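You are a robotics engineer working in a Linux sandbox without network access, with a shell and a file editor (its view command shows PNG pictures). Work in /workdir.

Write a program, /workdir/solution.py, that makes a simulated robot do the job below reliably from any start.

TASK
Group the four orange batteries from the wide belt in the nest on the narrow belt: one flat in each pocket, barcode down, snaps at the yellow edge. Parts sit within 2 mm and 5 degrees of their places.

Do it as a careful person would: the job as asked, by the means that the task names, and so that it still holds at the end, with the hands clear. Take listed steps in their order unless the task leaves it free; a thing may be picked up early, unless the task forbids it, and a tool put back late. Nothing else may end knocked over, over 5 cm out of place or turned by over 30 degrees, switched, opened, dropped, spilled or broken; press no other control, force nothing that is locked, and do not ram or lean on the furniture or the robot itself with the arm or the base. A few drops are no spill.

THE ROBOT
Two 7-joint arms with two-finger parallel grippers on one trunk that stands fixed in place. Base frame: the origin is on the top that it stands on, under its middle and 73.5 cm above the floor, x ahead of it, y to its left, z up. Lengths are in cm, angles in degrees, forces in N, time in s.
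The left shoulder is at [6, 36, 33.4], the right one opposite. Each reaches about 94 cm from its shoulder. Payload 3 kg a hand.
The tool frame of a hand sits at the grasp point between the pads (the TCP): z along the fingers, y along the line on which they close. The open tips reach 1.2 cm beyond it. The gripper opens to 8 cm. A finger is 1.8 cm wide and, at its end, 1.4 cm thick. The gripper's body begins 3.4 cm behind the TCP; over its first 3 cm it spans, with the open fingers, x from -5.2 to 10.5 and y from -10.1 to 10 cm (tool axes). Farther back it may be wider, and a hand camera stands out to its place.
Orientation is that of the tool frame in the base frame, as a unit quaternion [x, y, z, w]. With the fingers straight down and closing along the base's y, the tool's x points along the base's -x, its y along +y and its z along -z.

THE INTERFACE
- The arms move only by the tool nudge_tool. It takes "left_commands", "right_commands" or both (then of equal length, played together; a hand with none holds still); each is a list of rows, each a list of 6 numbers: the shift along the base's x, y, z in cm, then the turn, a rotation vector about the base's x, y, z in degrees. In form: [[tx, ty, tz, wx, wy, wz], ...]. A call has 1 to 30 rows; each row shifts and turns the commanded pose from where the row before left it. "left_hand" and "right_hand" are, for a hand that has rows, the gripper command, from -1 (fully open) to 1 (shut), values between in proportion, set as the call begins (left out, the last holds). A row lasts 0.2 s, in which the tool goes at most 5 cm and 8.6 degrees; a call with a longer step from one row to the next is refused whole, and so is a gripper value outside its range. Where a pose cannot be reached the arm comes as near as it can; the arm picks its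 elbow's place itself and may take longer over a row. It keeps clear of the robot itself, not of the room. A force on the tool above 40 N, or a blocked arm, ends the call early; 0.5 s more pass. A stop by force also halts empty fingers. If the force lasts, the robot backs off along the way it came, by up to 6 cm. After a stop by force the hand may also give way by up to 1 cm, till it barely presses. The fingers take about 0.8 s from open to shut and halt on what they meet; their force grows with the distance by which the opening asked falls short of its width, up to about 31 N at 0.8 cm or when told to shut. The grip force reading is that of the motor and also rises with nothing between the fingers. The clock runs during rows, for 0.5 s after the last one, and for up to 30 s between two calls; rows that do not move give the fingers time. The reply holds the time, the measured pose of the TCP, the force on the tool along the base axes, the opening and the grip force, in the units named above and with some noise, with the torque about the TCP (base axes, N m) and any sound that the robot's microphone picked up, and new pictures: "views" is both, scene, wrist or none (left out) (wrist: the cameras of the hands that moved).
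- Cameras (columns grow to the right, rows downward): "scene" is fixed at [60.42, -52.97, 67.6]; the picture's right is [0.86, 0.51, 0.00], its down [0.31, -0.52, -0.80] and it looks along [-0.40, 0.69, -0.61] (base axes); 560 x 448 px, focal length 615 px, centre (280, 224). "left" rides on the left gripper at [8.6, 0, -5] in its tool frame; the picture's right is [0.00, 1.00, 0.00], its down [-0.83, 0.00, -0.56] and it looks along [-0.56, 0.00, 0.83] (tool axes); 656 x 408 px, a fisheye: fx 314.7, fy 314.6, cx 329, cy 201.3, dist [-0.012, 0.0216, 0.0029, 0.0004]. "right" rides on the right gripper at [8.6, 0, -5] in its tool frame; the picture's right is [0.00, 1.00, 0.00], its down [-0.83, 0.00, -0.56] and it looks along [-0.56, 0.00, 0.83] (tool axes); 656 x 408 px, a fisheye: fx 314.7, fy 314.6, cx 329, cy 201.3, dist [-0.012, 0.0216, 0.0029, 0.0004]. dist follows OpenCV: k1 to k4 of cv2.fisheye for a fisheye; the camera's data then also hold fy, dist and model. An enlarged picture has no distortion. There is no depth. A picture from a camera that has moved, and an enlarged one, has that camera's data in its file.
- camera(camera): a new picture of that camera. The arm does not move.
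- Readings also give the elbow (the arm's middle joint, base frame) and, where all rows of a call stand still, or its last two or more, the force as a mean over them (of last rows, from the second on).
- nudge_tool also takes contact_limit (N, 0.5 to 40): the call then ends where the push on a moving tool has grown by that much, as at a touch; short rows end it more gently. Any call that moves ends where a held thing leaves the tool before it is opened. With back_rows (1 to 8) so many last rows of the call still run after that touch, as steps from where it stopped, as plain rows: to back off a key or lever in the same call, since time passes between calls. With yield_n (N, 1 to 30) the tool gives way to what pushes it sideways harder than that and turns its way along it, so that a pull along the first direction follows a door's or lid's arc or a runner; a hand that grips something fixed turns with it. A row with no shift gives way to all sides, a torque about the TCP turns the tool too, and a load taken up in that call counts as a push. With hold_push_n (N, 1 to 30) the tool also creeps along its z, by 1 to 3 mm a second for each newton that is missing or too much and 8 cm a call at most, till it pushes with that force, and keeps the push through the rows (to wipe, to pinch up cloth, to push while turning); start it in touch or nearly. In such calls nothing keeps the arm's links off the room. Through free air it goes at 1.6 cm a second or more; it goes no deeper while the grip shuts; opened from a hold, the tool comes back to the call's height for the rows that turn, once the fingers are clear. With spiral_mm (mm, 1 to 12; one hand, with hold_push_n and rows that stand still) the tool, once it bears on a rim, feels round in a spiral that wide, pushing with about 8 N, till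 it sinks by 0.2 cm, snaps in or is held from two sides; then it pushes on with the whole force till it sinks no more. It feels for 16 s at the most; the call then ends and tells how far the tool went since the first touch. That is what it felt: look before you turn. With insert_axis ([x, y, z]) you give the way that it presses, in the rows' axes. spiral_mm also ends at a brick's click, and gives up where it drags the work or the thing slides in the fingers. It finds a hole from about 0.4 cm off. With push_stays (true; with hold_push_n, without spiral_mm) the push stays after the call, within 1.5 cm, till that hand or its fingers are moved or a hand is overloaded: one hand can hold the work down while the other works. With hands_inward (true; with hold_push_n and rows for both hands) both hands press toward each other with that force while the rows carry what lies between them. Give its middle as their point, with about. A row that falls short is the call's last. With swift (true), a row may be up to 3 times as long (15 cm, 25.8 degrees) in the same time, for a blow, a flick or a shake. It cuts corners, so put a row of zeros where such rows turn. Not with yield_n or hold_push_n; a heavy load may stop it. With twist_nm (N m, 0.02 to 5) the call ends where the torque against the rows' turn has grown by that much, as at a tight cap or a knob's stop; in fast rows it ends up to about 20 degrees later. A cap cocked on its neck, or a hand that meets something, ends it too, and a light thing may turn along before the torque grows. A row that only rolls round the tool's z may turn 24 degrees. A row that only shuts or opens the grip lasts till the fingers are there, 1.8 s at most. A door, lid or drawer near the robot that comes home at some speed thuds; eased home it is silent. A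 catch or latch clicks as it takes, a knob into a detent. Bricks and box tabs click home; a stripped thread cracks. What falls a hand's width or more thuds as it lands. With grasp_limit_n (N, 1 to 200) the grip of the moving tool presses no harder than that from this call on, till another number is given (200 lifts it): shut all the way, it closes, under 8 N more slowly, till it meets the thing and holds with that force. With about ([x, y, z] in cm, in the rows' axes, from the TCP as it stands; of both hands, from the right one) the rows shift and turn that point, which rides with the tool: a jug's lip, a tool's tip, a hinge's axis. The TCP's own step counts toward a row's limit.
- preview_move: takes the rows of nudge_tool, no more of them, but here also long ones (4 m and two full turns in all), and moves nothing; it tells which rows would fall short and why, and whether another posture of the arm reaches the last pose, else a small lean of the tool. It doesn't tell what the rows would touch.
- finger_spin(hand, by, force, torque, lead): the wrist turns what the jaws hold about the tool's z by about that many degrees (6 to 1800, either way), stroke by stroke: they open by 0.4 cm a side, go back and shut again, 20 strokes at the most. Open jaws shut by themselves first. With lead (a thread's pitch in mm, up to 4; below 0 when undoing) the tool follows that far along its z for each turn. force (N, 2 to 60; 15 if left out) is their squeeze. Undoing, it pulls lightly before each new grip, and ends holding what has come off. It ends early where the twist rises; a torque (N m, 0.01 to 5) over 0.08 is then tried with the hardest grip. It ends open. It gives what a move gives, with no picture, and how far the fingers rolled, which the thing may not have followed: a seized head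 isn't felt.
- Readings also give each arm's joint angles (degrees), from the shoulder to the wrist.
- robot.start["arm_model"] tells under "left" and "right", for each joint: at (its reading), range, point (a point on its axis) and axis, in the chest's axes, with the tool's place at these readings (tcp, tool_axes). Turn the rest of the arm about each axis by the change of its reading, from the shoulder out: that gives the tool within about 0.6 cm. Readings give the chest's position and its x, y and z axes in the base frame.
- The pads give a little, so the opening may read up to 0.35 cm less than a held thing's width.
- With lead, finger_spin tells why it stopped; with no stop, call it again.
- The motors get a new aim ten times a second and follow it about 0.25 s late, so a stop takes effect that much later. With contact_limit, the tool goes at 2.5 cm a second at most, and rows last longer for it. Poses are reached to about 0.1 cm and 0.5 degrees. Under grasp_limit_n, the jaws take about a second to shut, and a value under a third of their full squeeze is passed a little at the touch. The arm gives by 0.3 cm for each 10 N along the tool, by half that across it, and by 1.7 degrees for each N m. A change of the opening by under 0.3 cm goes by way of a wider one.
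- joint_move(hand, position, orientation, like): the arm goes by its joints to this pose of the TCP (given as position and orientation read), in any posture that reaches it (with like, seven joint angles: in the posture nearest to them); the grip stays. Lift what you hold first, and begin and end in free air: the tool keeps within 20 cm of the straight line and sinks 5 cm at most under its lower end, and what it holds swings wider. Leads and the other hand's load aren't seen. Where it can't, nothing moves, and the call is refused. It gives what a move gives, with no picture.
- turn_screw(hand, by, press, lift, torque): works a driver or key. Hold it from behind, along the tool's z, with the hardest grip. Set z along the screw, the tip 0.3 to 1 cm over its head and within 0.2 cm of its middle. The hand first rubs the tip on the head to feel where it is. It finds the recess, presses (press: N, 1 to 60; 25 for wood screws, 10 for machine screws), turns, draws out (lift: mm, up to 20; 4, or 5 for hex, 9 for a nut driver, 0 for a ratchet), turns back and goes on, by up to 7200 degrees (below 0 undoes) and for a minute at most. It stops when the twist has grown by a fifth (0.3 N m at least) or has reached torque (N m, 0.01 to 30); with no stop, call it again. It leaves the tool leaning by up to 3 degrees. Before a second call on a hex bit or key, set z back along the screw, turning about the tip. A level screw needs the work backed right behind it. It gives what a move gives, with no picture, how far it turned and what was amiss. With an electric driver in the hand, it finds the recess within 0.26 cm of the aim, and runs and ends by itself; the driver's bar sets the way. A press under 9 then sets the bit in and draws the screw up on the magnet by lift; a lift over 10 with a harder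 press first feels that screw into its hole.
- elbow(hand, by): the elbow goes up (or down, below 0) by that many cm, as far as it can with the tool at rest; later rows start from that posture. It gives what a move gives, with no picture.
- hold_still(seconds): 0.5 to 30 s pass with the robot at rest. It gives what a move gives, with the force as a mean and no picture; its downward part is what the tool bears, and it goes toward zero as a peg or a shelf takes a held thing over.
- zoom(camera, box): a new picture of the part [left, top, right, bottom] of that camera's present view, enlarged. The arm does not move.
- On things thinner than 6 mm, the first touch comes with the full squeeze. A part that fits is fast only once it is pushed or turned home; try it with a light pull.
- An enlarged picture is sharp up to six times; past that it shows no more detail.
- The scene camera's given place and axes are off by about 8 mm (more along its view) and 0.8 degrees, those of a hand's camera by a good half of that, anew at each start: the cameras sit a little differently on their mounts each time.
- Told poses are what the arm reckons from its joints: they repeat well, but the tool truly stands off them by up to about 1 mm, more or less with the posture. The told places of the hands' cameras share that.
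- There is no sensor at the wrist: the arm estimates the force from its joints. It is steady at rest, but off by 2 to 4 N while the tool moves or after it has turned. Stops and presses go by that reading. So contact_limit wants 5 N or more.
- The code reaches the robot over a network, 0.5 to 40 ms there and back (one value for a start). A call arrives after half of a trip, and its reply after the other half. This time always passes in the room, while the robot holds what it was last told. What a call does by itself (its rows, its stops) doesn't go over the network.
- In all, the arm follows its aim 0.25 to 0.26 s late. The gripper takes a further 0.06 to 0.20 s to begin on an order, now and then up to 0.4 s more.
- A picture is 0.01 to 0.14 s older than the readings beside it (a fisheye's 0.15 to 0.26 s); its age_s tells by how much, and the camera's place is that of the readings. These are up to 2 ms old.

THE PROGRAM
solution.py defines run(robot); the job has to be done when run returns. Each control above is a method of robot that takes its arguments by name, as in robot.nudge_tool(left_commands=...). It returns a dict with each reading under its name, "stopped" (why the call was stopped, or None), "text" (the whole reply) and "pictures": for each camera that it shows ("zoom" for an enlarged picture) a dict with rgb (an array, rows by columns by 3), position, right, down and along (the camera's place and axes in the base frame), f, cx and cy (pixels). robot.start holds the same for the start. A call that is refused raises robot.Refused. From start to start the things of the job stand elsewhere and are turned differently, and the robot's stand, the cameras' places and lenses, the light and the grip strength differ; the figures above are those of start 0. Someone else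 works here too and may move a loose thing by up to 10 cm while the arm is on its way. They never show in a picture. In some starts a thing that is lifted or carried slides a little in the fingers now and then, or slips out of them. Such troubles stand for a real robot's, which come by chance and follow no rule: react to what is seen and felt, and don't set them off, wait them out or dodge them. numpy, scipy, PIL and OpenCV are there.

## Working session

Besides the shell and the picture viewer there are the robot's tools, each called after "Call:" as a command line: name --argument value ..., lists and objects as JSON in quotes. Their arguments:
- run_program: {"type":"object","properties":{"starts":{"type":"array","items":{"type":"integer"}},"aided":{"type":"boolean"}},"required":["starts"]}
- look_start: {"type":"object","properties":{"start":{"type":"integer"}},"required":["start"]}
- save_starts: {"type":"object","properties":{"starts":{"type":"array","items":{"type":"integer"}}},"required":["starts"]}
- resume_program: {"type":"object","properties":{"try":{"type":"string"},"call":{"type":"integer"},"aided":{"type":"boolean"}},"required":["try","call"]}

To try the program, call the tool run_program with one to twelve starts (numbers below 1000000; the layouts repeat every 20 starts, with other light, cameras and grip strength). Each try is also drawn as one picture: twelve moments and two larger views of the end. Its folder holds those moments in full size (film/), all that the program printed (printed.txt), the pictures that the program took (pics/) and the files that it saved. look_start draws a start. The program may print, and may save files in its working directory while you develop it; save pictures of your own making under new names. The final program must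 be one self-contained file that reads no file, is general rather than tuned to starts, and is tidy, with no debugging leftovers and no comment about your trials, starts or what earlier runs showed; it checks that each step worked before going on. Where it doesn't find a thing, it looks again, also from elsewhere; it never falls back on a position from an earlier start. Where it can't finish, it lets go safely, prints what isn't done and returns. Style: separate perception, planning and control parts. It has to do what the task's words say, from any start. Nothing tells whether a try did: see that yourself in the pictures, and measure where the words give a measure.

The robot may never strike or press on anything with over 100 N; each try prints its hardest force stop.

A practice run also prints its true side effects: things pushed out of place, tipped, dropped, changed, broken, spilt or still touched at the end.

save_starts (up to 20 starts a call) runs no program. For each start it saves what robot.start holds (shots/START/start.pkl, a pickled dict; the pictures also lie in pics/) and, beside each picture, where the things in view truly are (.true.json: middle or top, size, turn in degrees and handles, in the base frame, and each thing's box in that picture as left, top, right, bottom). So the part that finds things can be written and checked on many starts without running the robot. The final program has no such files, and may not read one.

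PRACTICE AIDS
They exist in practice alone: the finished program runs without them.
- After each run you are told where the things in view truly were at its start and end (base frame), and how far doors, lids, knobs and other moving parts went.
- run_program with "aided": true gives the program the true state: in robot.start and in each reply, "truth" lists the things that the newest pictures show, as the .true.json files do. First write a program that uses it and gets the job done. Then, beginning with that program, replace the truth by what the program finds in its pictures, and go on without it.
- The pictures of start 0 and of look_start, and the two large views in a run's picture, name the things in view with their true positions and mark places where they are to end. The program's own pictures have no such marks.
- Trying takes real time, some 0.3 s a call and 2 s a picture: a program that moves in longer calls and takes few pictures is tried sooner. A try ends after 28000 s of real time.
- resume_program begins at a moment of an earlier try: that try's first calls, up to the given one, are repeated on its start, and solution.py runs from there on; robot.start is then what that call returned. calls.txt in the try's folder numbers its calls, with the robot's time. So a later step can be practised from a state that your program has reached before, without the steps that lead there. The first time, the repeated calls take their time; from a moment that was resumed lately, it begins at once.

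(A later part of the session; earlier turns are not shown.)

```bash
cd /workdir/dev; ls; wc -l p*.py; cat p0_head.py
```

```text
base.py
baseline.py
build.sh
debug_tail.py
kin.py
lib.py
m0.npy
meas.py
mont.py
mounts.pkl
p0_head.py
p1_perc.py
p2_plan.py
p3_ctrl.py
rep.sh
sub.py
t0.py
t1.py
t_cal.py
t_far.py
t_far2.py
t_fit.py
t_ins.py
t_jit.py
t_loc.py
t_map.py
t_map2.py
t_model.py
t_nest.py
t_plan.py
  155 p0_head.py
  539 p1_perc.py
  293 p2_plan.py
  507 p3_ctrl.py
 1494 total
"""Group the four orange batteries in the nest: flat, barcode down, snaps at the yellow edge.

Lengths are in cm and angles in degrees; the belts' top is the plane z = 0 of the base frame.
A battery's frame has x toward the snaps and z out of the label, the face opposite the barcode.
The nest's frame has x toward the yellow edge and y along the row of pockets.
"""
import itertools
import time
from collections import Counter
from dataclasses import dataclass

import cv2
import numpy as np
from scipy import ndimage, sparse
from scipy.optimize import least_squares
from scipy.sparse.csgraph import dijkstra
from scipy.spatial.transform import Rotation

# ======================================================================================
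# The parts and basic geometry
# ======================================================================================

HALF = np.array([2.25, 1.3, 0.85])          # half the size of a battery's body
BEVEL = 0.16                                # radius of its edges
SNAP_LENGTH = 0.3
STRIPE_EDGE = -1.045                        # the label's black stripe lies beyond this y
END_BORDER, STRIPE_BORDER = 1.22, 0.4       # radians of an edge that are orange, toward these
# What is not orange on each face (axis, side): two ranges in the other axes and its density.
PRINT = {
    (2, 1): [(-2.3, 2.3, -1.4, STRIPE_EDGE, 1.0), (-1.9, 1.0, -0.69, -0.11, 0.4),
             (-1.9, 0.6, 0.33, 0.69, 0.3), (-1.9, -0.5, 0.83, 1.15, 0.25),
             (1.28, 1.97, -0.23, 0.57, 0.75)],
    (2, -1): [(-1.38, -0.28, -1.07, 1.07, 1.0), (-1.9, -1.68, -1.0, 1.0, 0.4),
              (0.3, 1.2, -1.0, 1.0, 0.2), (1.67, 1.98, -1.05, 1.05, 0.4)],
    (1, 1): [(-1.67, 1.67, -0.18, 0.18, 0.45)],
    (1, -1): [(-1.67, 1.67, -0.18, 0.18, 0.45), (-2.3, 2.3, 0.77, 0.9, 1.0)],
    (0, 1): [(-1.25, 1.25, -0.9, 0.9, 1.0)],
}

POCKETS = 4
PITCH = 4.2
NEST_HALF = np.array([3.0, 8.6])
FLOOR, WALL_TOP, YELLOW_TOP = 1.1, 1.8, 1.35
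POCKET_HALF_WIDTH = 1.365
POCKET_BACK, POCKET_FRONT = -2.465, 2.155
WALL, YELLOW_WALL = 0.49, 0.73              # thicknesses
LEAD_IN = (0.175, 0.29)                     # width and height of the black walls' chamfer

FINGER_TIP, FINGER_HALF_WIDTH, FINGER_THICKNESS = 1.2, 0.9, 1.4

UP = np.array([0.0, 0.0, 1.0])
CORNERS = np.array(list(itertools.product((-1, 1), repeat=3))) * HALF


def unit(v):
    return v / np.maximum(np.linalg.norm(v, axis=-1, keepdims=True), 1e-9)


def turn(vector):
    """Rotation matrix of a rotation vector."""
    return Rotation.from_rotvec(vector, degrees=True).as_matrix()


def turn_between(first, second):
    """Rotation vector, about the outer axes, that takes one orientation to another."""
    return Rotation.from_matrix(second @ first.T).as_rotvec(degrees=True)


def heading(v):
    return np.degrees(np.arctan2(v[1], v[0]))


def wrap(angle):
    return (angle + 180) % 360 - 180


class Pose:
    """A frame: its origin p and its axes, the columns of R."""

    def __init__(self, p=(0, 0, 0), R=np.eye(3)):
        self.p, self.R = np.array(p, float), np.array(R, float)

    def __matmul__(self, other):
        return Pose(self.p + self.R @ other.p, self.R @ other.R)

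    def inverse(self):
        return Pose(-self.R.T @ self.p, self.R.T)

    def outer(self, points):
        return np.asarray(points) @ self.R.T + self.p

    def inner(self, points):
        return (np.asarray(points) - self.p) @ self.R

    def moved(self, shift, rotation=(0, 0, 0)):
        return Pose(self.p + shift, turn(rotation) @ self.R)

    def near(self, other, distance, angle):
        return (np.linalg.norm(self.p - other.p) <= distance
                and np.linalg.norm(turn_between(self.R, other.R)) <= angle)


HAND_CAMERA = Pose([8.6, 0, -5.08], turn([0, -34.2, 0]) @ turn([0, 0, 90]))    # in the tool's frame


class Grid:
    """Square cells on a level rectangle."""

    def __init__(self, low, high, step):
        self.step = step
        ranges = (np.arange(a, b + step / 2, step) for a, b in zip(low[:2], high[:2]))
        self.xy = np.stack(np.meshgrid(*ranges, indexing="ij"), axis=-1)
        self.shape = self.xy.shape[:2]

    def points(self, z):
        return np.dstack([self.xy, np.full(self.shape, z)])

    def cells(self, points):
        index = np.round((np.asarray(points)[..., :2] - self.xy[0, 0]) / self.step).astype(int)
        return tuple(np.clip(index[..., k], 0, self.shape[k] - 1) for k in (0, 1))


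AREA = Grid((2, -65), (85, 80), 0.25)       # all that the arms can reach on the belts


def trace(pose, eye, rays, half=HALF):
    """Rays against a box: which ones hit, the axis of the face and the spot in the box's frame."""
    origin, directions = pose.inner(eye), rays @ pose.R + 1e-12
    enter = (-np.sign(directions) * half - origin) / directions
    leave = (np.sign(directions) * half - origin) / directions
    depth = enter.max(-1)
    return depth < leave.min(-1), enter.argmax(-1), origin + directions * depth[..., None]


def levelled(R):
    """The orientation in which a battery comes to rest from this one."""
    axis = np.abs(R[2] / HALF).argmax()
    upper = R[:, axis] * np.sign(R[2, axis])
    return turn(unit(np.cross(upper, UP)) * np.degrees(np.arccos(min(upper[2], 1)))) @ R


def resting_height(R):
    """How far a battery's middle is above its lowest corner."""
    return np.abs(R[2]) @ HALF


def on_belt(battery):
    return abs(battery.p[2] - resting_height(levelled(battery.R))) < 0.05


def seat(nest, pocket):
    """The pose of a battery that sits as it should in a pocket."""
    y = (pocket - (POCKETS - 1) / 2) * PITCH
    return nest @ Pose([(POCKET_BACK + POCKET_FRONT) / 2, y, FLOOR + HALF[2]])
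```

```bash
cd /workdir/dev; cat p1_perc.py
```

```text
# ======================================================================================
# Perception
# ======================================================================================

class View:
    """A white-balanced picture of a hand's camera; mount corrects the camera's told place."""

    def __init__(self, picture, mount=Pose()):
        axes = np.column_stack([picture["right"], picture["down"], picture["along"]])
        self.told = Pose(picture["position"], Rotation.from_matrix(axes).as_matrix())
        self.tool = self.told @ HAND_CAMERA.inverse()
        self.camera = self.told @ mount
        self.focal = np.array([picture["f"], picture.get("fy", picture["f"])])
        self.centre = np.array([picture["cx"], picture["cy"]])
        self.distortion = picture["dist"] if picture.get("model") == "fisheye" else None
        rgb = cv2.GaussianBlur(np.asarray(picture["rgb"], np.float32), (0, 0), 0.8)
        self.size = np.array(rgb.shape[1::-1])
        some = rgb[::4, ::4].reshape(-1, 3)
        grey = some[(some.min(1) > 0.72 * some.max(1)) & (some.min(1) > 40) & (some.max(1) < 245)]
        if len(grey) > 50:
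            rgb = rgb / np.median(grey / grey[:, 1:2], axis=0)
        red, green, blue = cv2.split(rgb)
        self.light, self.dark = red, -blue
        orange = np.clip(np.minimum.reduce([
            red - blue,
            2.2 * (red - 1.35 * green + 0.35 * blue),               # not yellow
            3.5 * (green - blue) + 0.7 * (red - 70)]), 0, None)     # not maroon
        self.orange, self.purity = orange, orange / (red + 30)
        self.yellow = np.clip(green - blue - 0.8 * np.abs(red - green), 0, None) / (green + 20)

    def project(self, points, camera=None):
        q = (camera or self.camera).inner(points)
        if self.distortion is None:
            return q[..., :2] / np.maximum(q[..., 2:], 1e-3) * self.focal + self.centre
        theta = np.arctan2(np.linalg.norm(q[..., :2], axis=-1, keepdims=True), q[..., 2:])
        bent = theta * np.polyval([*self.distortion[::-1], 1], theta ** 2)
        return unit(q[..., :2]) * bent * self.focal + self.centre

    def inside(self, pixels):
        return np.all((pixels >= 1) & (pixels <= self.size - 2), axis=-1)

    def shows(self, points):
        """Which points lie in the picture, and not where the hand may hide them."""
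        q = unit(self.camera.inner(points))
        tip = self.camera.inner(self.tool.outer([FINGER_HALF_WIDTH + 0.4, 0, FINGER_TIP]))
        return (self.inside(self.project(points)) & (q[..., 2] > 0.5)
                & (q[..., 1] * tip[2] < q[..., 2] * tip[1]))

    def scale(self, point):
        """Pixels per cm at a point."""
        return self.focal[0] / np.linalg.norm(point - self.camera.p)

    def at_height(self, point, z):
        """The point of that height which is seen in the same direction."""
        ray = point - self.camera.p
        return self.camera.p + ray * (z - self.camera.p[2]) / ray[2]


def sample(channel, pixels):
    return ndimage.map_coordinates(channel, [pixels[..., 1], pixels[..., 0]], order=1)


def morph(mask, operation, diameter):
    """Morphology on a mask over the work area."""
    disc = cv2.getStructuringElement(cv2.MORPH_ELLIPSE, (round(diameter / AREA.step) | 1,) * 2)
    return cv2.morphologyEx(mask.astype(np.uint8), operation, disc) > 0


# ---- fitting outlines ----------------------------------------------------------------

@dataclass
class Sighting:
    """A thing's pose, with points of its outline and the edges found for them in a view."""
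    view: View
    pose: Pose
    points: np.ndarray
    pixels: np.ndarray
    normals: np.ndarray
    sought: int

    def misses(self, pose, camera=None):
        """How far, in cm at the thing, each point would lie beside its edge."""
        offsets = self.view.project(pose.outer(self.points), camera) - self.pixels
        return (offsets * self.normals).sum(1) / self.view.scale(self.pose.p)

    @property
    def quality(self):
        """The share of the outline that was found in its place."""
        margin = max(0.04, 1.2 / self.view.scale(self.pose.p))
        return (np.abs(self.misses(self.pose)) < margin).sum() / max(self.sought, 30)


def find_edges(view, channel, pose, outline, reach):
    """Seek, within reach across an outline, where the channel rises most going inward."""
    points, along, inward = outline
    pixels = view.project(pose.outer(points))
    tangents = view.project(pose.outer(points + 0.05 * along)) - pixels
    normals = unit(tangents[:, ::-1] * [-1, 1])
    inner = view.project(pose.outer(points + 0.01 * inward)) - pixels
    normals *= np.sign((inner * normals).sum(1, keepdims=True))
    span = int(min(reach * view.scale(pose.p), 100)) + 3
    steps = np.arange(-span, span + 1)
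    lines = pixels[:, None] + normals[:, None] * steps[:, None]
    profiles = np.mean([sample(channel, lines + k * tangents[:, None])
                        for k in np.linspace(-12, 12, 7) * reach], axis=0)
    blur = max(1, span / 15)
    slopes = blur * ndimage.gaussian_filter1d(profiles, blur, axis=1, order=1, mode="nearest")
    rows, best = np.arange(len(points)), slopes[:, 1:-1].argmax(1) + 1
    before, peak, after = (slopes[rows, best + k] for k in (-1, 0, 1))
    offsets = steps[best] + 0.5 * (before - after) / np.minimum(before - 2 * peak + after, -1e-6)
    good = view.inside(lines).all(1) & (peak > 2.5) & (peak >= before) & (peak >= after)
    found = pixels + normals * offsets[:, None]
    return Sighting(view, pose, points[good], found[good], normals[good], len(points))


def tamed(misses, reach):
    """Residuals for least squares in which wrongly matched edges count little."""
    return np.sign(misses) * np.sqrt(np.log1p((3 * misses / reach) ** 2))


def best_fit(residuals, x):
    return x + least_squares(lambda step: residuals(x + step), 0 * x, max_nfev=15, ftol=1e-4).x


def fit_outline(view, stages, outline, guess, leeway, axes=np.eye(3)):
    """Refine a pose in stages, each a channel and a reach.

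    leeway tells how readily the pose may shift along the axes and turn about them.
    """
    def varied(x):
        return guess.moved(axes @ (x * units)[:3], axes @ (x * units)[3:])

    def residuals(x):
        return np.concatenate([tamed(sighting.misses(varied(x)), reach), x * units / leeway])

    change, units = np.zeros(6), np.minimum(leeway, [0.3, 0.3, 0.3, 8, 8, 8])
    for channel, reach in stages:
        sighting = find_edges(view, channel, varied(change), outline(varied(change)), reach)
        change = best_fit(residuals, change)
    sighting.pose = varied(change)
    return sighting


# ---- the nest ------------------------------------------------------------------------

def nest_walls():
    """Each wall as (axis it runs along, its middle, its two faces, is it the yellow one)."""
    for pocket in range(POCKETS):
        x, y, _ = seat(Pose(), pocket).p
        yield 0, x, y - POCKET_HALF_WIDTH - WALL, y - POCKET_HALF_WIDTH, False
        yield 0, x, y + POCKET_HALF_WIDTH, y + POCKET_HALF_WIDTH + WALL, False
        yield 1, y, POCKET_BACK - WALL, POCKET_BACK, False
        yield 1, y, POCKET_FRONT, POCKET_FRONT + YELLOW_WALL, True


def nest_template(yaw, step):
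    """The nest from above, as darkness and yellowness, scaled to score 1 on itself."""
    reach = round(9.3 / step)
    edge = np.full(2, (reach + 1 / 3) * step)
    spots = (Grid(-edge, edge, step / 3).points(0) @ turn(yaw * UP))[..., :2]
    look = np.zeros(spots.shape, np.float32)
    for axis, middle, low, high, yellow in nest_walls():
        along, across = spots[..., axis], spots[..., 1 - axis]
        wall = (np.abs(along - middle) < (2.3, 1.85)[axis]) & (across > low) & (across < high)
        look[wall, int(yellow)] = 1 + yellow
    plate = np.all(np.abs(spots) < NEST_HALF + 0.3, axis=-1)
    look[plate] -= look[plate].mean(0)
    look = cv2.resize(look, (2 * reach + 1,) * 2, interpolation=cv2.INTER_AREA)
    return look / (look ** 2).sum()


def match_nest(view, grid, yaws, lifts=(0,)):
    """The nest's rough pose among these yaws and heights, or None."""
    images = []
    for lift in lifts:
        pixels = view.project(grid.points((FLOOR + WALL_TOP) / 2 + lift))
        light, seen = sample(view.light, pixels), view.inside(pixels)
        if not seen.any():
            return None
        dark = seen * np.clip(1 - light / np.percentile(light[seen] + 1, 70), 0, 1)
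        images.append(np.dstack([dark, np.minimum(5 * sample(view.yellow, pixels), 2)]))
    best_score, best = 0.35, None
    for yaw in yaws:
        template = nest_template(yaw, grid.step)
        for lift, image in zip(lifts, images):
            scores = cv2.matchTemplate(image.astype(np.float32), template, cv2.TM_CCORR)
            if scores.max() > best_score:
                cell = np.add(np.unravel_index(scores.argmax(), scores.shape), len(template) // 2)
                best_score, best = scores.max(), Pose([*grid.xy[tuple(cell)], lift], turn(yaw * UP))
    return best


def nest_outline(view, nest, filled, others):
    """Points on the walls' contours that no battery, seated or other, and no finger hides."""
    eye, rows = nest.inner(view.camera.p), []
    for axis, middle, low, high, yellow in nest_walls():
        top, (wide, deep) = (YELLOW_TOP, (0.04, 0.07)) if yellow else (WALL_TOP, LEAD_IN)
        section = np.array([[low, FLOOR], [low, top - deep], [low + wide, top],
                            [high - wide, top], [high, top - deep], [high, FLOOR]])
        slant = (section[:, 0] - eye[1 - axis]) / (eye[2] - section[:, 1])
        along, across = np.eye(3)[axis], np.eye(3)[1 - axis]
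        stations = np.linspace(-0.8, 0.8, 7) if axis else np.linspace(-1.6, 1.6, 9)
        for (side, z), sign in ((section[slant.argmin()], 1), (section[slant.argmax()], -1)):
            rows += [((middle + s) * along + side * across + z * UP, along, sign * across)
                     for s in stations]
    rows = np.array(rows)
    rows = rows[view.shows(nest.outer(rows[:, 0]))]
    for battery in [seat(nest, pocket) for pocket in filled] + list(others):
        points = nest.outer(rows[:, 0])
        beside = np.all(np.abs(battery.inner(points)) < HALF + 0.33, axis=1)
        rows = rows[~(beside | trace(battery, view.camera.p, points - view.camera.p, HALF + 0.1)[0])]
    return rows.transpose(1, 0, 2)


def fit_nest(view, guess, leeway, filled, others=()):
    def outline(nest):
        return nest_outline(view, nest, filled, others)

    stages = [(view.dark, reach) for reach in (0.3, 0.2, 0.12, 0.07)]
    return fit_outline(view, stages, outline, guess, leeway)


def locate_nest(view, guess):
    """Sight the nest within some cm of a guess, in a view whose camera may be off; or None."""
    yaws = heading(guess.R[:, 0]) + np.arange(-6, 7, 1.5)
    rough = match_nest(view, Grid(guess.p - 15, guess.p + 15, 0.15), yaws, np.arange(-2, 2.1, 0.5))
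    if rough is None:
        return None
    filled = [k for k in range(POCKETS) if looks_orange(view, seat(rough, k))]
    sighting = fit_nest(view, rough, (2, 2, 2, 1, 1, 5), filled)
    return sighting if sighting.quality > 0.55 and sighting.sought > 50 else None


def track_nest(view, nest, filled, others):
    """The nest's pose in a close view, or None if it is no longer about there."""
    best = None
    for x, y in itertools.product((0, -0.4, 0.4), repeat=2):
        sighting = fit_nest(view, nest @ Pose([x, y, 0]), (1, 1, 0.02, 0.05, 0.05, 0.3),
                            filled, others)
        if best is None or sighting.quality > best.quality + 0.05:
            best = sighting
    if best.quality < 0.55 or not best.pose.near(nest, 1, 4):
        return None
    return grounded(best)


def grounded(sighting):
    """The pose of a sighted nest, given that it stands on the belt."""
    pose = sighting.pose
    return Pose(sighting.view.at_height(pose.p, 0), turn(heading(pose.R[:, 0]) * UP))


def fit_mount(sightings):
    """The camera's true place on its mount, from sightings of the nest; None if they disagree."""
    def varied(x):
        return Pose(x[:3], turn(x[3:6])), Pose([x[6], x[7], 0], turn(x[8] * UP))

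    def residuals(x):
        mount, nest = varied(x)
        terms = [tamed(each.misses(nest, each.view.told @ mount), reach) for each in sightings]
        return np.concatenate(terms + [x[:6] * [6, 6, 2, 6, 6, 6]])

    first = sightings[0].pose
    state = np.r_[np.zeros(6), first.p[:2], heading(first.R[:, 0])]
    for reach in (1.0, 0.3, 0.12):
        state = best_fit(residuals, state)
    mount, nest = varied(state)
    misses = [np.median(np.abs(each.misses(nest, each.view.told @ mount))) for each in sightings]
    return mount if max(misses) < 0.08 else None


# ---- batteries -----------------------------------------------------------------------

ANYHOW = (3, 3, 3, 30, 30, 30)
LYING = (3, 3, 0.002, 0.02, 0.02, 30)
PROPPED = (1, 1, 0.2, 2, 2, 10)
HIDDEN_BY_WALLS = WALL_TOP + 0.3
GRIPPED = (1, 0.3, 1, 1, 10, 2)             # along the tool's axes
FACES_UP = [turn(v) for v in ([0, 0, 0], [180, 0, 0], [90, 0, 0], [-90, 0, 0], [0, -90, 0])]
TILTS = [turn(np.multiply(axis, angle)) for axis in ([1, 0, 0], [0, 1, 0])
         for angle in (-36, -18, 18, 36)]


def paint(pose, eye, rays):
    """How orange a battery would look along each ray, and which rays hit it."""
    hit, face, spot = trace(pose, eye, rays)
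    look = hit.astype(np.float32)
    sides = np.sign(pose.inner(eye))
    for (axis, side), marks in PRINT.items():
        if side == sides[axis]:
            u, v = (spot[..., k] for k in range(3) if k != axis)
            on_face = hit & (face == axis)
            for u0, u1, v0, v1, density in marks:
                look[on_face & (u > u0) & (u < u1) & (v > v0) & (v < v1)] = 1 - density
    return look, hit


class Patch:
    """An undistorted cut-out round a point: 1 where it is orange, whatever the light, else 0."""

    def __init__(self, view, point, radius, step, others=()):
        self.eye = view.camera.p
        ahead = point - self.eye
        right = unit(np.cross(view.camera.R[:, 1], ahead))
        down = unit(np.cross(ahead, right))
        count = 2 * round(radius / step) + 1
        fine = (np.arange(3 * count) - (3 * count - 1) / 2) * step / 3
        rays = ahead + fine[None, :, None] * right + fine[:, None, None] * down
        purity = sample(view.purity, view.project(self.eye + rays))
        level = ndimage.maximum_filter(ndimage.uniform_filter(purity, 3), round(2.1 / step) | 1)
        look = np.clip(2 * purity / np.maximum(level, 0.22) - 0.6, 0, 1)
        self.look = cv2.resize(look, (count, count), interpolation=cv2.INTER_AREA)
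        self.rays = rays[1::3, 1::3]
        for other in others:
            self.look[trace(other, self.eye, self.rays, HALF + 0.05)[0]] *= 0.45

    def match(self, pose):
        """Slide a battery, placed in the middle, over the patch: its best score and that ray."""
        border = len(self.look) // 4
        look, _ = paint(pose, self.eye, self.rays[border:-border, border:-border])
        scores = 2 * cv2.matchTemplate(self.look, look, cv2.TM_CCORR) - (look ** 2).sum()
        cell = np.add(np.unravel_index(scores.argmax(), scores.shape), len(look) // 2)
        return scores.max(), self.rays[tuple(cell)]

    def likeness(self, pose):
        """Correlation of a battery's print with the picture, 0 if its place is not orange."""
        look, hit = paint(pose, self.eye, self.rays)
        hit = ndimage.binary_erosion(hit)
        if hit.sum() < 50 or self.look[hit].mean() < 0.7 * look[hit].mean():
            return 0.0
        a, b = (cv2.GaussianBlur(np.where(hit, x - x[hit].mean(), 0), (0, 0), 1.3)[hit]
                for x in (look, self.look))
        return float(a @ b / np.sqrt((a @ a + 0.1) * (b @ b + 0.1)))


def battery_outline(eye):
    """Points on the border of a battery's orange, as seen from a place in its own frame."""
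    rows, axes = [], np.eye(3)
    grazing = BEVEL + 0.2 * np.linalg.norm(eye)     # seen at a flatter angle, it mirrors the belt
    for (a, b), sa, sb in itertools.product(itertools.permutations(range(3), 2), (-1, 1), (-1, 1)):
        # Go from face a over the rounded edge toward face b, till the orange ends or turns away.
        first, second, along = sa * axes[a], sb * axes[b], axes[3 - a - b]
        core = (first + second) * (HALF - BEVEL)
        u, v = (eye - core) @ first, (eye - core) @ second
        if (a, sa) == (0, 1) or u <= grazing:
            continue
        angle = np.arctan2(v, u) + np.arccos(grazing / np.hypot(u, v))
        if (b, sb) == (0, 1):
            angle = min(angle, END_BORDER)
        elif (a, sa, b, sb) == (1, -1, 2, 1):
            angle = min(angle, STRIPE_BORDER)
        if (a, sa, b, sb) == (2, 1, 1, -1):
            point = np.array([0, STRIPE_EDGE, HALF[2]])
        elif angle < np.pi / 2:
            point = core + BEVEL * (np.cos(angle) * first + np.sin(angle) * second)
        else:
            continue
        length = along @ HALF - 0.25
        rows += [(point + s * along, along, -second)
                 for s in np.linspace(-length, length, round(12 * length))]
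    return np.array(rows).reshape(-1, 3, 3).transpose(1, 0, 2)


def fit_battery(view, guess, leeway=ANYHOW, axes=np.eye(3), above=-np.inf):
    """Sight a battery near a guess; its outline under the given height counts as hidden."""
    def outline(pose):
        rows = battery_outline(pose.inner(view.camera.p))
        return rows[:, guess.outer(rows[0])[:, 2] > above]

    even = 200 * view.purity
    stages = [(even, 0.5), (even, 0.3), (view.orange, 0.15), (view.orange, 0.08)]
    return fit_outline(view, stages, outline, guess, leeway, axes)


def credit(sighting):
    """How well outline and print together bear a battery's sighting out, from 0 to 1."""
    pose = sighting.pose
    return sighting.quality ** 2 * Patch(sighting.view, pose.p, 3.0, 0.1).likeness(pose)


def orange_spots(view, known=()):
    """Rough places of what is orange in a view, apart from the known batteries."""
    points = AREA.points(1.3)
    orange = sample(view.purity, view.project(points)) > 0.2
    for battery in known:
        rays = points[orange] - view.camera.p
        orange[orange] = ~trace(battery, view.camera.p, rays, HALF + 0.6)[0]
    orange = morph(morph(orange, cv2.MORPH_CLOSE, 1.7), cv2.MORPH_OPEN, 1)
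    labels, count = ndimage.label(orange)
    blobs = [points[labels == label + 1] for label in range(count)]
    return [blob.mean(0) for blob in blobs if 3 < len(blob) * AREA.step ** 2 < 120]


def looks_orange(view, battery):
    """Is the picture orange where this battery would be?"""
    core = battery.outer(0.45 * CORNERS + 0.4 * HALF * np.round(battery.R[2]))
    orange = ndimage.maximum_filter(view.purity, round(0.5 * view.scale(battery.p)) | 1) > 0.17
    return sample(orange.astype(float), view.project(core)).mean() > 0.4


def has_gone(view, battery):
    return view.shows(battery.outer(0.6 * CORNERS)).all() and not looks_orange(view, battery)


def laid_flat(sighting):
    """A battery's sighting anew, given that it lies on the belt."""
    view, R = sighting.view, levelled(sighting.pose.R)
    return fit_battery(view, Pose(view.at_height(sighting.pose.p, resting_height(R)), R), LYING)


def battery_guesses(view, patch, point, attitude, ground):
    """The two best-matching poses, end for end, of a battery that is turned about the vertical."""
    z, matches = ground + resting_height(attitude) + 0.3, []
    for yaw in range(0, 360, 10):
        R = turn(yaw * UP) @ attitude
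        score, ray = patch.match(Pose(view.at_height(point, z), R))
        matches.append((score, yaw, Pose(view.at_height(patch.eye + ray, z), R)))
    best = max(matches)
    return [best, max(match for match in matches if abs(wrap(match[1] - best[1])) > 100)]


def locate_battery(view, point, others=(), in_nest=False):
    """The pose of a battery other than the known ones near a point, however it lies; or None."""
    patch = Patch(view, point, 6.0, 0.14, others)
    if (patch.look > 0.5).sum() * 0.14 ** 2 < 2:
        return None
    ground, above = (FLOOR, HIDDEN_BY_WALLS) if in_nest else (0, -np.inf)
    best_credit, best = 0.3, None
    for tilts in ([np.eye(3)], TILTS):
        guesses = [guess for face, tilt in itertools.product(FACES_UP, tilts)
                   for guess in battery_guesses(view, patch, point, tilt @ face, ground)]
        for _, _, guess in sorted(guesses, key=lambda guess: -guess[0])[:30]:
            unbound = fit_battery(view, guess, above=above)
            for sighting in [unbound] if in_nest else [laid_flat(unbound), unbound]:
                pose = sighting.pose
                gap = pose.p[2] - resting_height(pose.R)
                known = any(pose.near(other, 1.5, 180) for other in others)
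                if -0.7 < gap < ground + 2.2 and not known:
                    worth = credit(sighting) * (0.75 if sighting is unbound else 1)
                    if worth > best_credit:
                        best_credit, best = worth, pose
        if best_credit > 0.52:
            break
    return best


def is_unmistakable(view, battery):
    """Only a look at the label or the barcode tells for sure how a battery lies."""
    return abs(unit(view.camera.p - battery.p) @ battery.R[:, 2]) > 0.3


def follow_battery(view, battery, in_nest):
    """A known battery's pose in a new view, or None if it is no longer about there."""
    sighting = fit_battery(view, battery, PROPPED, above=HIDDEN_BY_WALLS if in_nest else -np.inf)
    if sighting.quality < 0.55 or not sighting.pose.near(battery, 1, 12):
        return None
    return laid_flat(sighting).pose if on_belt(battery) else sighting.pose


def held_battery(view, expected):
    """The pose of the battery between the fingers, even if it has slid; or None."""
    axes, best = view.tool.R, None
    for shift, sink, pitch in ((0, 0, 0), (0, 0.5, 0), (0.8, 0, 0), (-0.8, 0, 0), (0, 0.2, 15),
                               (0, 0.2, -15), (1.6, 0, 0), (-1.6, 0, 0)):
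        guess = expected.moved(axes @ [shift, 0, sink], pitch * axes[:, 1])
        sighting = fit_battery(view, guess, GRIPPED, axes, HIDDEN_BY_WALLS)
        if best is None or sighting.quality > best.quality:
            best = sighting
        if best.quality > 0.8:
            break
    return best.pose if best.quality > 0.55 and best.pose.near(expected, 2.5, 40) else None


def is_seated(view, nest, pocket):
    """Does a view from above show a battery flat in the pocket, label up and snaps forward?"""
    place = seat(nest, pocket)
    sightings = [fit_battery(view, place @ Pose(R=turn(flip)), PROPPED, above=HIDDEN_BY_WALLS)
                 for flip in np.vstack([np.zeros(3), 180 * np.eye(3)])]
    credits = [credit(sighting) for sighting in sightings]
    error = place.inverse() @ sightings[0].pose
    return (np.argmax(credits) == 0 and credits[0] > 0.25 and np.hypot(*error.p[:2]) < 0.16
            and error.near(Pose(), 0.45, 4.5))


# ---- the whole scene -----------------------------------------------------------------

def free_belt(view):
    """The cells that a view shows to be free of all but orange things, seams and shadows."""
    taken = np.ones(AREA.shape, bool)
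    for z in (0, 2 * HALF[2]):
        pixels = view.project(AREA.points(z))
        light, orange = np.log(sample(view.light, pixels) + 10), sample(view.purity, pixels) > 0.2
        busy = ndimage.morphological_gradient(light, 3) > 0.15
        busy = morph(busy & ~morph(orange, cv2.MORPH_DILATE, 1.7), cv2.MORPH_CLOSE, 2.2)
        taken &= morph(morph(busy, cv2.MORPH_OPEN, 2.2), cv2.MORPH_ERODE, 0.7)
    printed = cv2.cornerMinEigenVal(light.astype(np.float32), 5) > 0.0016
    printed = morph(printed & ~morph(orange, cv2.MORPH_DILATE, 2.7), cv2.MORPH_CLOSE, 2.2)
    return ~(taken & morph(morph(printed, cv2.MORPH_OPEN, 1.2), cv2.MORPH_DILATE, 1))


class World:
    """What is known of the nest, the orange batteries and the other things on the belts."""

    def __init__(self):
        self.nest, self.filled, self.loose = None, set(), []
        self.free = np.zeros(AREA.shape, bool)
        self.seen_from = np.full(AREA.shape, np.inf)

    def batteries(self, but=None):
        seated = [seat(self.nest, pocket) for pocket in self.filled]
        return seated + [battery for battery in self.loose if battery is not but]

    def over_nest(self, points, margin=0.0):
        return np.all(np.abs(self.nest.inner(points)[..., :2]) < NEST_HALF + margin, axis=-1)

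    def update(self, view):
        """Take in a wide view: map the belt where it is seen best, forget what has gone."""
        points = AREA.points(0)
        distance = np.linalg.norm(points - view.camera.p, axis=-1) ** 2 / view.camera.p[2]
        shown = morph(view.shows(points) & view.shows(points + 2 * UP), cv2.MORPH_ERODE, 2)
        better = shown & (distance < 1.2 * self.seen_from)
        self.free[better], self.seen_from[better] = free_belt(view)[better], distance[better]
        self.loose = [battery for battery in self.loose if not has_gone(view, battery)]
        self.filled = {k for k in self.filled if not has_gone(view, seat(self.nest, k))}

    def heights(self, but=None):
        """The height of whatever stands in each cell."""
        points = AREA.points(0)
        heights = np.where(self.free | self.over_nest(points, 1.3), 0, 2 * HALF[2])
        heights[self.over_nest(points)] = WALL_TOP
        body = np.array(list(itertools.product(np.linspace(-1, 1, 27), repeat=3))) * HALF
        if but is not None and on_belt(but):
            heights[AREA.cells(but.outer(1.15 * body))] = 0
        for battery in self.batteries(but):
            spots = battery.outer(body)
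            np.maximum.at(heights, AREA.cells(spots), spots[:, 2])
        return heights
```

```bash
cd /workdir/dev; cat p2_plan.py; cat build.sh sub.py rep.sh
```

```text
# ======================================================================================
# Planning
# ======================================================================================

LEANS = (0, 15, -10, 25, -17, 33, -22, 42)  # about the closing line; above 0 the camera rises
CARRY_HEIGHT = 3.2                          # of a held battery's underside


def tool_axes(yaw, lean=0):
    return turn(yaw * UP) @ turn([0, 180 + lean, 0])


def tool_yaw(R):
    return heading(R[:, 1]) - 90


def viewpoint(target, yaw, lean, distance):
    """The tool pose from which the hand's camera looks at a target."""
    axes = tool_axes(yaw, lean) @ HAND_CAMERA.R
    return Pose(target - distance * axes[:, 2], axes) @ HAND_CAMERA.inverse()


def above_grip(tool, height):
    """A tool pose lifted as straight up as the fingers' flat sides allow."""
    return tool.moved(height * unit(UP - tool.R[2, 1] * tool.R[:, 1]))


def hover_pose(tool):
    """Where the camera has a good look at what the tool is about to grip."""
    return above_grip(tool, 3).moved(-6.5 * tool.R[:, 2])


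class Kinematics:
    """One arm's joints, from the model that the robot gives; angles here are in radians."""

    def __init__(self, start, side):
        model = start["arm_model"][side]
        chest = Pose(start["chest position"], np.transpose(start["chest axes"]))
        self.at = np.radians(model["at"])
        self.low, self.high = np.radians(np.add(model["range"], [5, -5])).T
        self.points, self.axes = chest.outer(model["point"]), model["axis"] @ chest.R.T
        axes = Rotation.from_matrix(np.transpose(model["tool_axes"])).as_matrix()
        self.tool = chest @ Pose(model["tcp"], axes)
        self.shoulder = self.points[0, :2]
        self.columns = np.array([self.shoulder, self.shoulder * [1, -1], [-3, 0]])

    def forward(self, q):
        """The tool's pose and its Jacobian."""
        turns = Rotation.from_rotvec(self.axes * (q - self.at)[:, None]).as_matrix()
        link, points, axes = Pose(), [], []
        for R, point, axis in zip(turns, self.points, self.axes):
            points.append(link.outer(point))
            axes.append(link.R @ axis)
            link = link @ Pose(point - R @ point, R)
        tool = link @ self.tool
        return tool, np.hstack([np.cross(axes, tool.p - points), axes]).T

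    def solve(self, goal, q):
        weights = np.array([1, 1, 1, 25, 25, 25])
        for _ in range(50):
            q = np.clip(q, self.low, self.high)
            tool, jacobian = self.forward(q)
            error = weights * np.r_[goal.p - tool.p, np.radians(turn_between(tool.R, goal.R))]
            if np.linalg.norm(error) < 0.05:
                return q
            ease = np.array([1, 1, 0.3, 1, 0.6, 1, 1.5])
            for _ in range(2):
                A = weights[:, None] * jacobian * ease
                step = ease * (A.T @ np.linalg.solve(A @ A.T + 0.5 * np.eye(6), error))
                ease = ease * np.where(step < 0, q > self.low, q < self.high)
            q = q + step / max(1, np.abs(step).max() / 0.3)
        return None

    def posture(self, goal):
        """Joint angles, elbow up, that reach a pose; None if there are none."""
        bearing = heading(goal.p[:2] - self.shoulder) * np.sign(self.axes[0, 2])
        middle = (self.low[6] + self.high[6]) / 2
        for swivel in (0, 35, -35):
            q = np.radians([bearing - swivel, 20, swivel, 120, 0, 40, 0])
            tool, jacobian = self.forward(q)
            roll = np.radians(tool_yaw(goal.R) - tool_yaw(tool.R)) * np.sign(jacobian[5, 6])
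            q[6] = (roll - middle + np.pi) % (2 * np.pi) - np.pi + middle
            q = self.solve(goal, q)
            if q is not None:
                return q
        return None

    def strain(self, goal):
        """A cost for coming near joint limits or the robot's own columns; inf out of reach."""
        q = self.posture(goal)
        if q is None:
            return np.inf
        room = np.degrees(np.minimum(q - self.low, self.high - q))
        bulges = goal.outer([[0, 10, -5], [0, -10, -5], [10.5, 0, -5], [0, 0, -10], [0, 0, -24]])
        gaps = np.linalg.norm(bulges[:, None, :2] - self.columns, axis=-1).min(1)
        crowding = max(0, np.max([14, 14, 14, 17, 17] - gaps))
        stretch = max(0, 50 - np.degrees(q[3]))
        return 1.5 * np.clip(12 - room, 0, None).sum() + 30 * crowding + 0.5 * stretch


def hand_clearance(heights, tool, opening, margin):
    """How far the hand, taken to be wider by a margin, stays above what stands under it."""
    half = FINGER_HALF_WIDTH + margin
    fingers = [(x, side * (opening / 2 + y), z)
               for z, thick in ((FINGER_TIP, FINGER_THICKNESS), (0.2, 1.5), (-1, 2.5), (-2.2, 3.5))
               for x in np.linspace(-half, half, 7) for y in np.linspace(0.1, thick + margin, 5)
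               for side in (-1, 1)]
    body = [(x, y, -3.4) for x in np.linspace(-5.2, 10.5, 12) for y in np.linspace(-10, 10, 15)
            if x < 5.2 or abs(y) < 4]
    points = tool.outer(fingers + body)
    return np.min(points[:, 2] - heights[AREA.cells(points)])


@dataclass
class Grip:
    """A way to take a battery: across its width (axis 1) or its length (axis 0)."""
    side: str
    axis: int
    hold: Pose                              # the tool in the battery's frame
    opening: float
    fits_pocket: bool                       # else the battery is set down and taken again
    name: tuple

    @property
    def width(self):
        return grip_width(self.axis)


def grip_width(axis):
    return 2 * HALF[axis] + (SNAP_LENGTH if axis == 0 else 0)


def label_up_lean(hold):
    """The lean, within what the belt allows, that brings a held battery's label most upward."""
    label = hold.R[2]
    return np.clip(np.degrees(np.arctan2(label[0], -label[2])), min(LEANS), max(LEANS))


def finger_places(battery, heights, axis, closing, lean, shallow):
    """The cheapest (cost, tool pose, opening) with this closing line and lean."""
    down = unit(closing[2] * closing - UP)
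    across = np.cross(closing, down)
    axes = np.column_stack([across, closing, down]) @ turn([0, lean, 0])
    top = np.min(HALF / np.maximum(np.abs(down @ battery.R), 1e-6))
    sin, cos = np.sin(np.radians(lean)), np.cos(np.radians(lean))
    tip = FINGER_TIP * cos + FINGER_HALF_WIDTH * abs(sin)
    middle = battery.outer([SNAP_LENGTH / 2 * (axis == 0), 0, 0]) - 0.7 * sin * across
    depths = [0] if shallow else [min(0.45, 1.8 - top), 0.8 - top]
    options = []
    for (rank, depth), gap, shift in itertools.product(enumerate(depths), (0.8, 0.35), (0, -1, 1)):
        tool = Pose(middle + (depth - tip) * down + shift * (0.5, 1.0)[axis] * across, axes)
        opening = grip_width(axis) + 2 * gap
        roomy, tight = (hand_clearance(heights, tool, opening, margin) for margin in (0.4, 0.05))
        cost = 6 * rank + 4 * (gap < 0.8) + 7 * abs(shift)
        options.append((cost + 15 * (roomy < 0) + (250 - 50 * tight) * (tight < 0), tool, opening))
        if options[0][0] == 0:
            break
    return min(options, key=lambda option: option[0])


def grip_options(battery, heights, pocket_free):
    """Each way to grip a battery, whichever the arm: (cost, tool, axis, opening, fits, name)."""
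    for axis, sign, lean in itertools.product((1, 0), (1, -1), LEANS):
        closing = sign * battery.R[:, axis]
        if abs(closing[2]) > 0.65:
            continue
        for fits in (True, False) if axis == 1 and pocket_free else (False,):
            cost, tool, opening = finger_places(battery, heights, axis, closing, lean, fits)
            hold = battery.inverse() @ tool
            release = label_up_lean(hold)
            ends_up = tool_axes(0, release) @ hold.R.T
            if fits and not -11 < release < 26:
                continue
            if not fits:
                cost += 100 * (2 - round(levelled(ends_up)[2, 2])) + 100 * (1 - ends_up[2, 2])
            name = (*np.round(battery.p[:2] / 4), axis, sign, lean, fits)
            cost += 0.8 * abs(lean) + 0.3 * abs(release) + 60 * abs(closing[2])
            yield cost, tool, axis, opening, fits, name


def free_pockets(world, battery):
    """The empty pockets that no other loose battery lies on or against."""
    others = [other for other in world.loose if other is not battery]
    return [pocket for pocket in range(POCKETS) if pocket not in world.filled
            and not any(other.near(seat(world.nest, pocket), 5.8, 180) for other in others)]


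def choose_grip(world, arms, side_costs, failures):
    """The next battery to take and how, or None if none is in reach."""
    options = []
    for battery in world.loose:
        pockets = free_pockets(world, battery)
        urgency = 150 if world.over_nest(battery.p, 3) else 0
        for cost, tool, axis, opening, fits, name in grip_options(
                battery, world.heights(battery), bool(pockets)):
            for side, arm in arms.items():
                grip = Grip(side, axis, battery.inverse() @ tool, opening, fits, (side, *name))
                remoteness = abs(np.linalg.norm(tool.p[:2] - arm.shoulder) - 50)
                trouble = 70 * failures[grip.name] + 15 * failures[grip.name[:5]]
                total = cost + side_costs[side] + 0.2 * remoteness + trouble - urgency
                options.append((total, battery, grip, tool))
    best_cost, best = np.inf, None
    for cost, battery, grip, tool in sorted(options, key=lambda option: option[0]):
        if cost >= best_cost:
            break
        arm = arms[grip.side]
        cost += max(arm.strain(tool), arm.strain(hover_pose(tool)))
        if cost < best_cost and grip.fits_pocket:
            cost += choose_pocket(world, arm, grip.hold, battery)[0]
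        if cost < best_cost:
            best_cost, best = cost, (battery, grip)
    return best


def choose_pocket(world, arm, hold, battery=None):
    """The strain of reaching the best free pocket, and that pocket."""
    options = [(np.inf, 0, None)]
    for pocket in free_pockets(world, battery):
        tool = seat(world.nest, pocket) @ hold
        options.append((arm.strain(tool), np.linalg.norm(tool.p[:2] - arm.shoulder), pocket))
    strain, _, pocket = min(options)
    return strain, pocket


def set_down_poses(world, arm, hold, tool):
    """Tool poses, best first, that lay a held battery on free belt, label as far up as can be."""
    heights, lean, options = world.heights(), label_up_lean(hold), []
    room = ndimage.distance_transform_edt(heights == 0) * AREA.step
    behind = world.nest.inner(AREA.points(0))
    costs = 12 * np.clip(5.5 - room, 0, None) + 0.4 * np.linalg.norm(behind, axis=-1)
    costs += 0.2 * np.linalg.norm(AREA.xy - tool.p[:2], axis=-1)
    costs[(behind[..., 0] > -7.5) | (behind[..., 0] < -30)] = np.inf
    for _ in range(8):
        cell = np.unravel_index(costs.argmin(), AREA.shape)
        for swing in range(-135, 181, 45):
            R = tool_axes(tool_yaw(tool.R) + swing, lean) @ hold.R.T
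            goal = Pose([*AREA.xy[cell], resting_height(R)], R) @ hold
            blocked = hand_clearance(heights, goal, 7, 0.5) < -0.3
            options.append((costs[cell] + 0.05 * abs(swing) + 300 * blocked + arm.strain(goal), goal))
        costs[np.linalg.norm(AREA.xy - AREA.xy[cell], axis=-1) < 6] = np.inf
    return [goal for cost, goal in sorted(options, key=lambda option: option[0]) if cost < np.inf]


def belt_route(heights, arm, start, goal):
    """A track that keeps a carried battery over free belt and clear of the robot's columns."""
    grid = Grid(AREA.xy[0, 0], AREA.xy[-1, -1], 1.0)
    room = (ndimage.distance_transform_edt(heights == 0) * AREA.step)[AREA.cells(grid.xy)]
    own, other, trunk = (np.linalg.norm(grid.xy - column, axis=-1) for column in arm.columns)
    shortfalls = np.clip([5 - room, 36 - own, own - 72, 28 - other, 28 - trunk], 0, None)
    costs = 1 + 1.2 * shortfalls.sum(0).ravel()
    index = np.arange(costs.size).reshape(grid.shape)
    here = np.tile(index[:-1, 1:-1].ravel(), 4)
    there = here + np.repeat(np.array([1, -1, 0, 1]) + np.array([0, 1, 1, 1]) * grid.shape[1],
                             len(here) // 4)
    places = grid.xy.reshape(-1, 2)
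    lengths = np.linalg.norm(places[here] - places[there], axis=1) * (costs[here] + costs[there])
    graph = sparse.csr_matrix((lengths, (here, there)), shape=(costs.size,) * 2)
    _, onward = dijkstra(graph, False, index[grid.cells(goal)], return_predecessors=True)
    track, node = [start[:2]], onward[index[grid.cells(start)]]
    while node >= 0:
        track.append(places[node])
        node = onward[node]
    track = ndimage.gaussian_filter1d(np.array(track), 1.5, axis=0, mode="nearest")
    return np.vstack([start[:2], track[1:-1], goal[:2]])


def sweep(track, first, last, swing, when=(0, 1), step=3.0):
    """Poses a row apart along a track, turning by swing about the vertical over a part of it."""
    along = np.r_[0, np.cumsum(np.linalg.norm(np.diff(track, axis=0), axis=1) + 1e-9)]
    tilt = turn_between(first, turn(-swing * UP) @ last)
    shares = np.linspace(0, 1, 201)
    turned = np.interp(shares, when, (0, 1))
    effort = np.maximum(along[-1] / step * np.diff(shares),
                        (abs(swing) + np.linalg.norm(tilt)) / 7 * np.diff(turned))
    effort = np.r_[0, np.cumsum(effort)]
    poses = []
    for mark in np.linspace(0, effort[-1], int(effort[-1]) + 2)[1:]:
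        share, part = np.interp(mark, effort, shares), np.interp(mark, effort, turned)
        place = [np.interp(share * along[-1], along, values) for values in np.transpose(track)]
        poses.append(Pose(place, turn(part * swing * UP) @ turn(part * tilt) @ first))
    return poses


def swings(arm, joints, tool, goal):
    """Turns about the vertical that lead to a goal, the one that suits the wrist's range first."""
    short, q = wrap(tool_yaw(goal.R) - tool_yaw(tool.R)), arm.posture(goal)
    if q is None:
        return [short]
    wanted = np.degrees(arm.forward((q + joints) / 2)[1][5] @ (q - joints))
    both = sorted([short, short - np.copysign(360, short)], key=lambda swing: abs(swing - wanted))
    return [short] if abs(short) < 20 else both


#!/bin/sh
cd /workdir/dev; cat p0_head.py p1_perc.py p2_plan.py p3_ctrl.py "$@" > ../solution.py; python -m py_compile ../solution.py && wc -l ../solution.py; rm -rf ../__pycache__
def sub(f,a,b):
    s=open(f).read(); assert s.count(a)==1,(f,a,s.count(a)); open(f,'w').write(s.replace(a,b))
P,PL,C,D='p1_perc.py','p2_plan.py','p3_ctrl.py','debug_tail.py'
#!/bin/sh
# usage: rep.sh 011
for d in /workdir/runs/$1_start*; do echo "== $(basename $d) $(tail -1 $d/mylog.txt)"; grep -E "${2:-MOUNT|! |SEATED False|Traceback}" $d/mylog.txt | cut -c1-${3:-150}; done
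```

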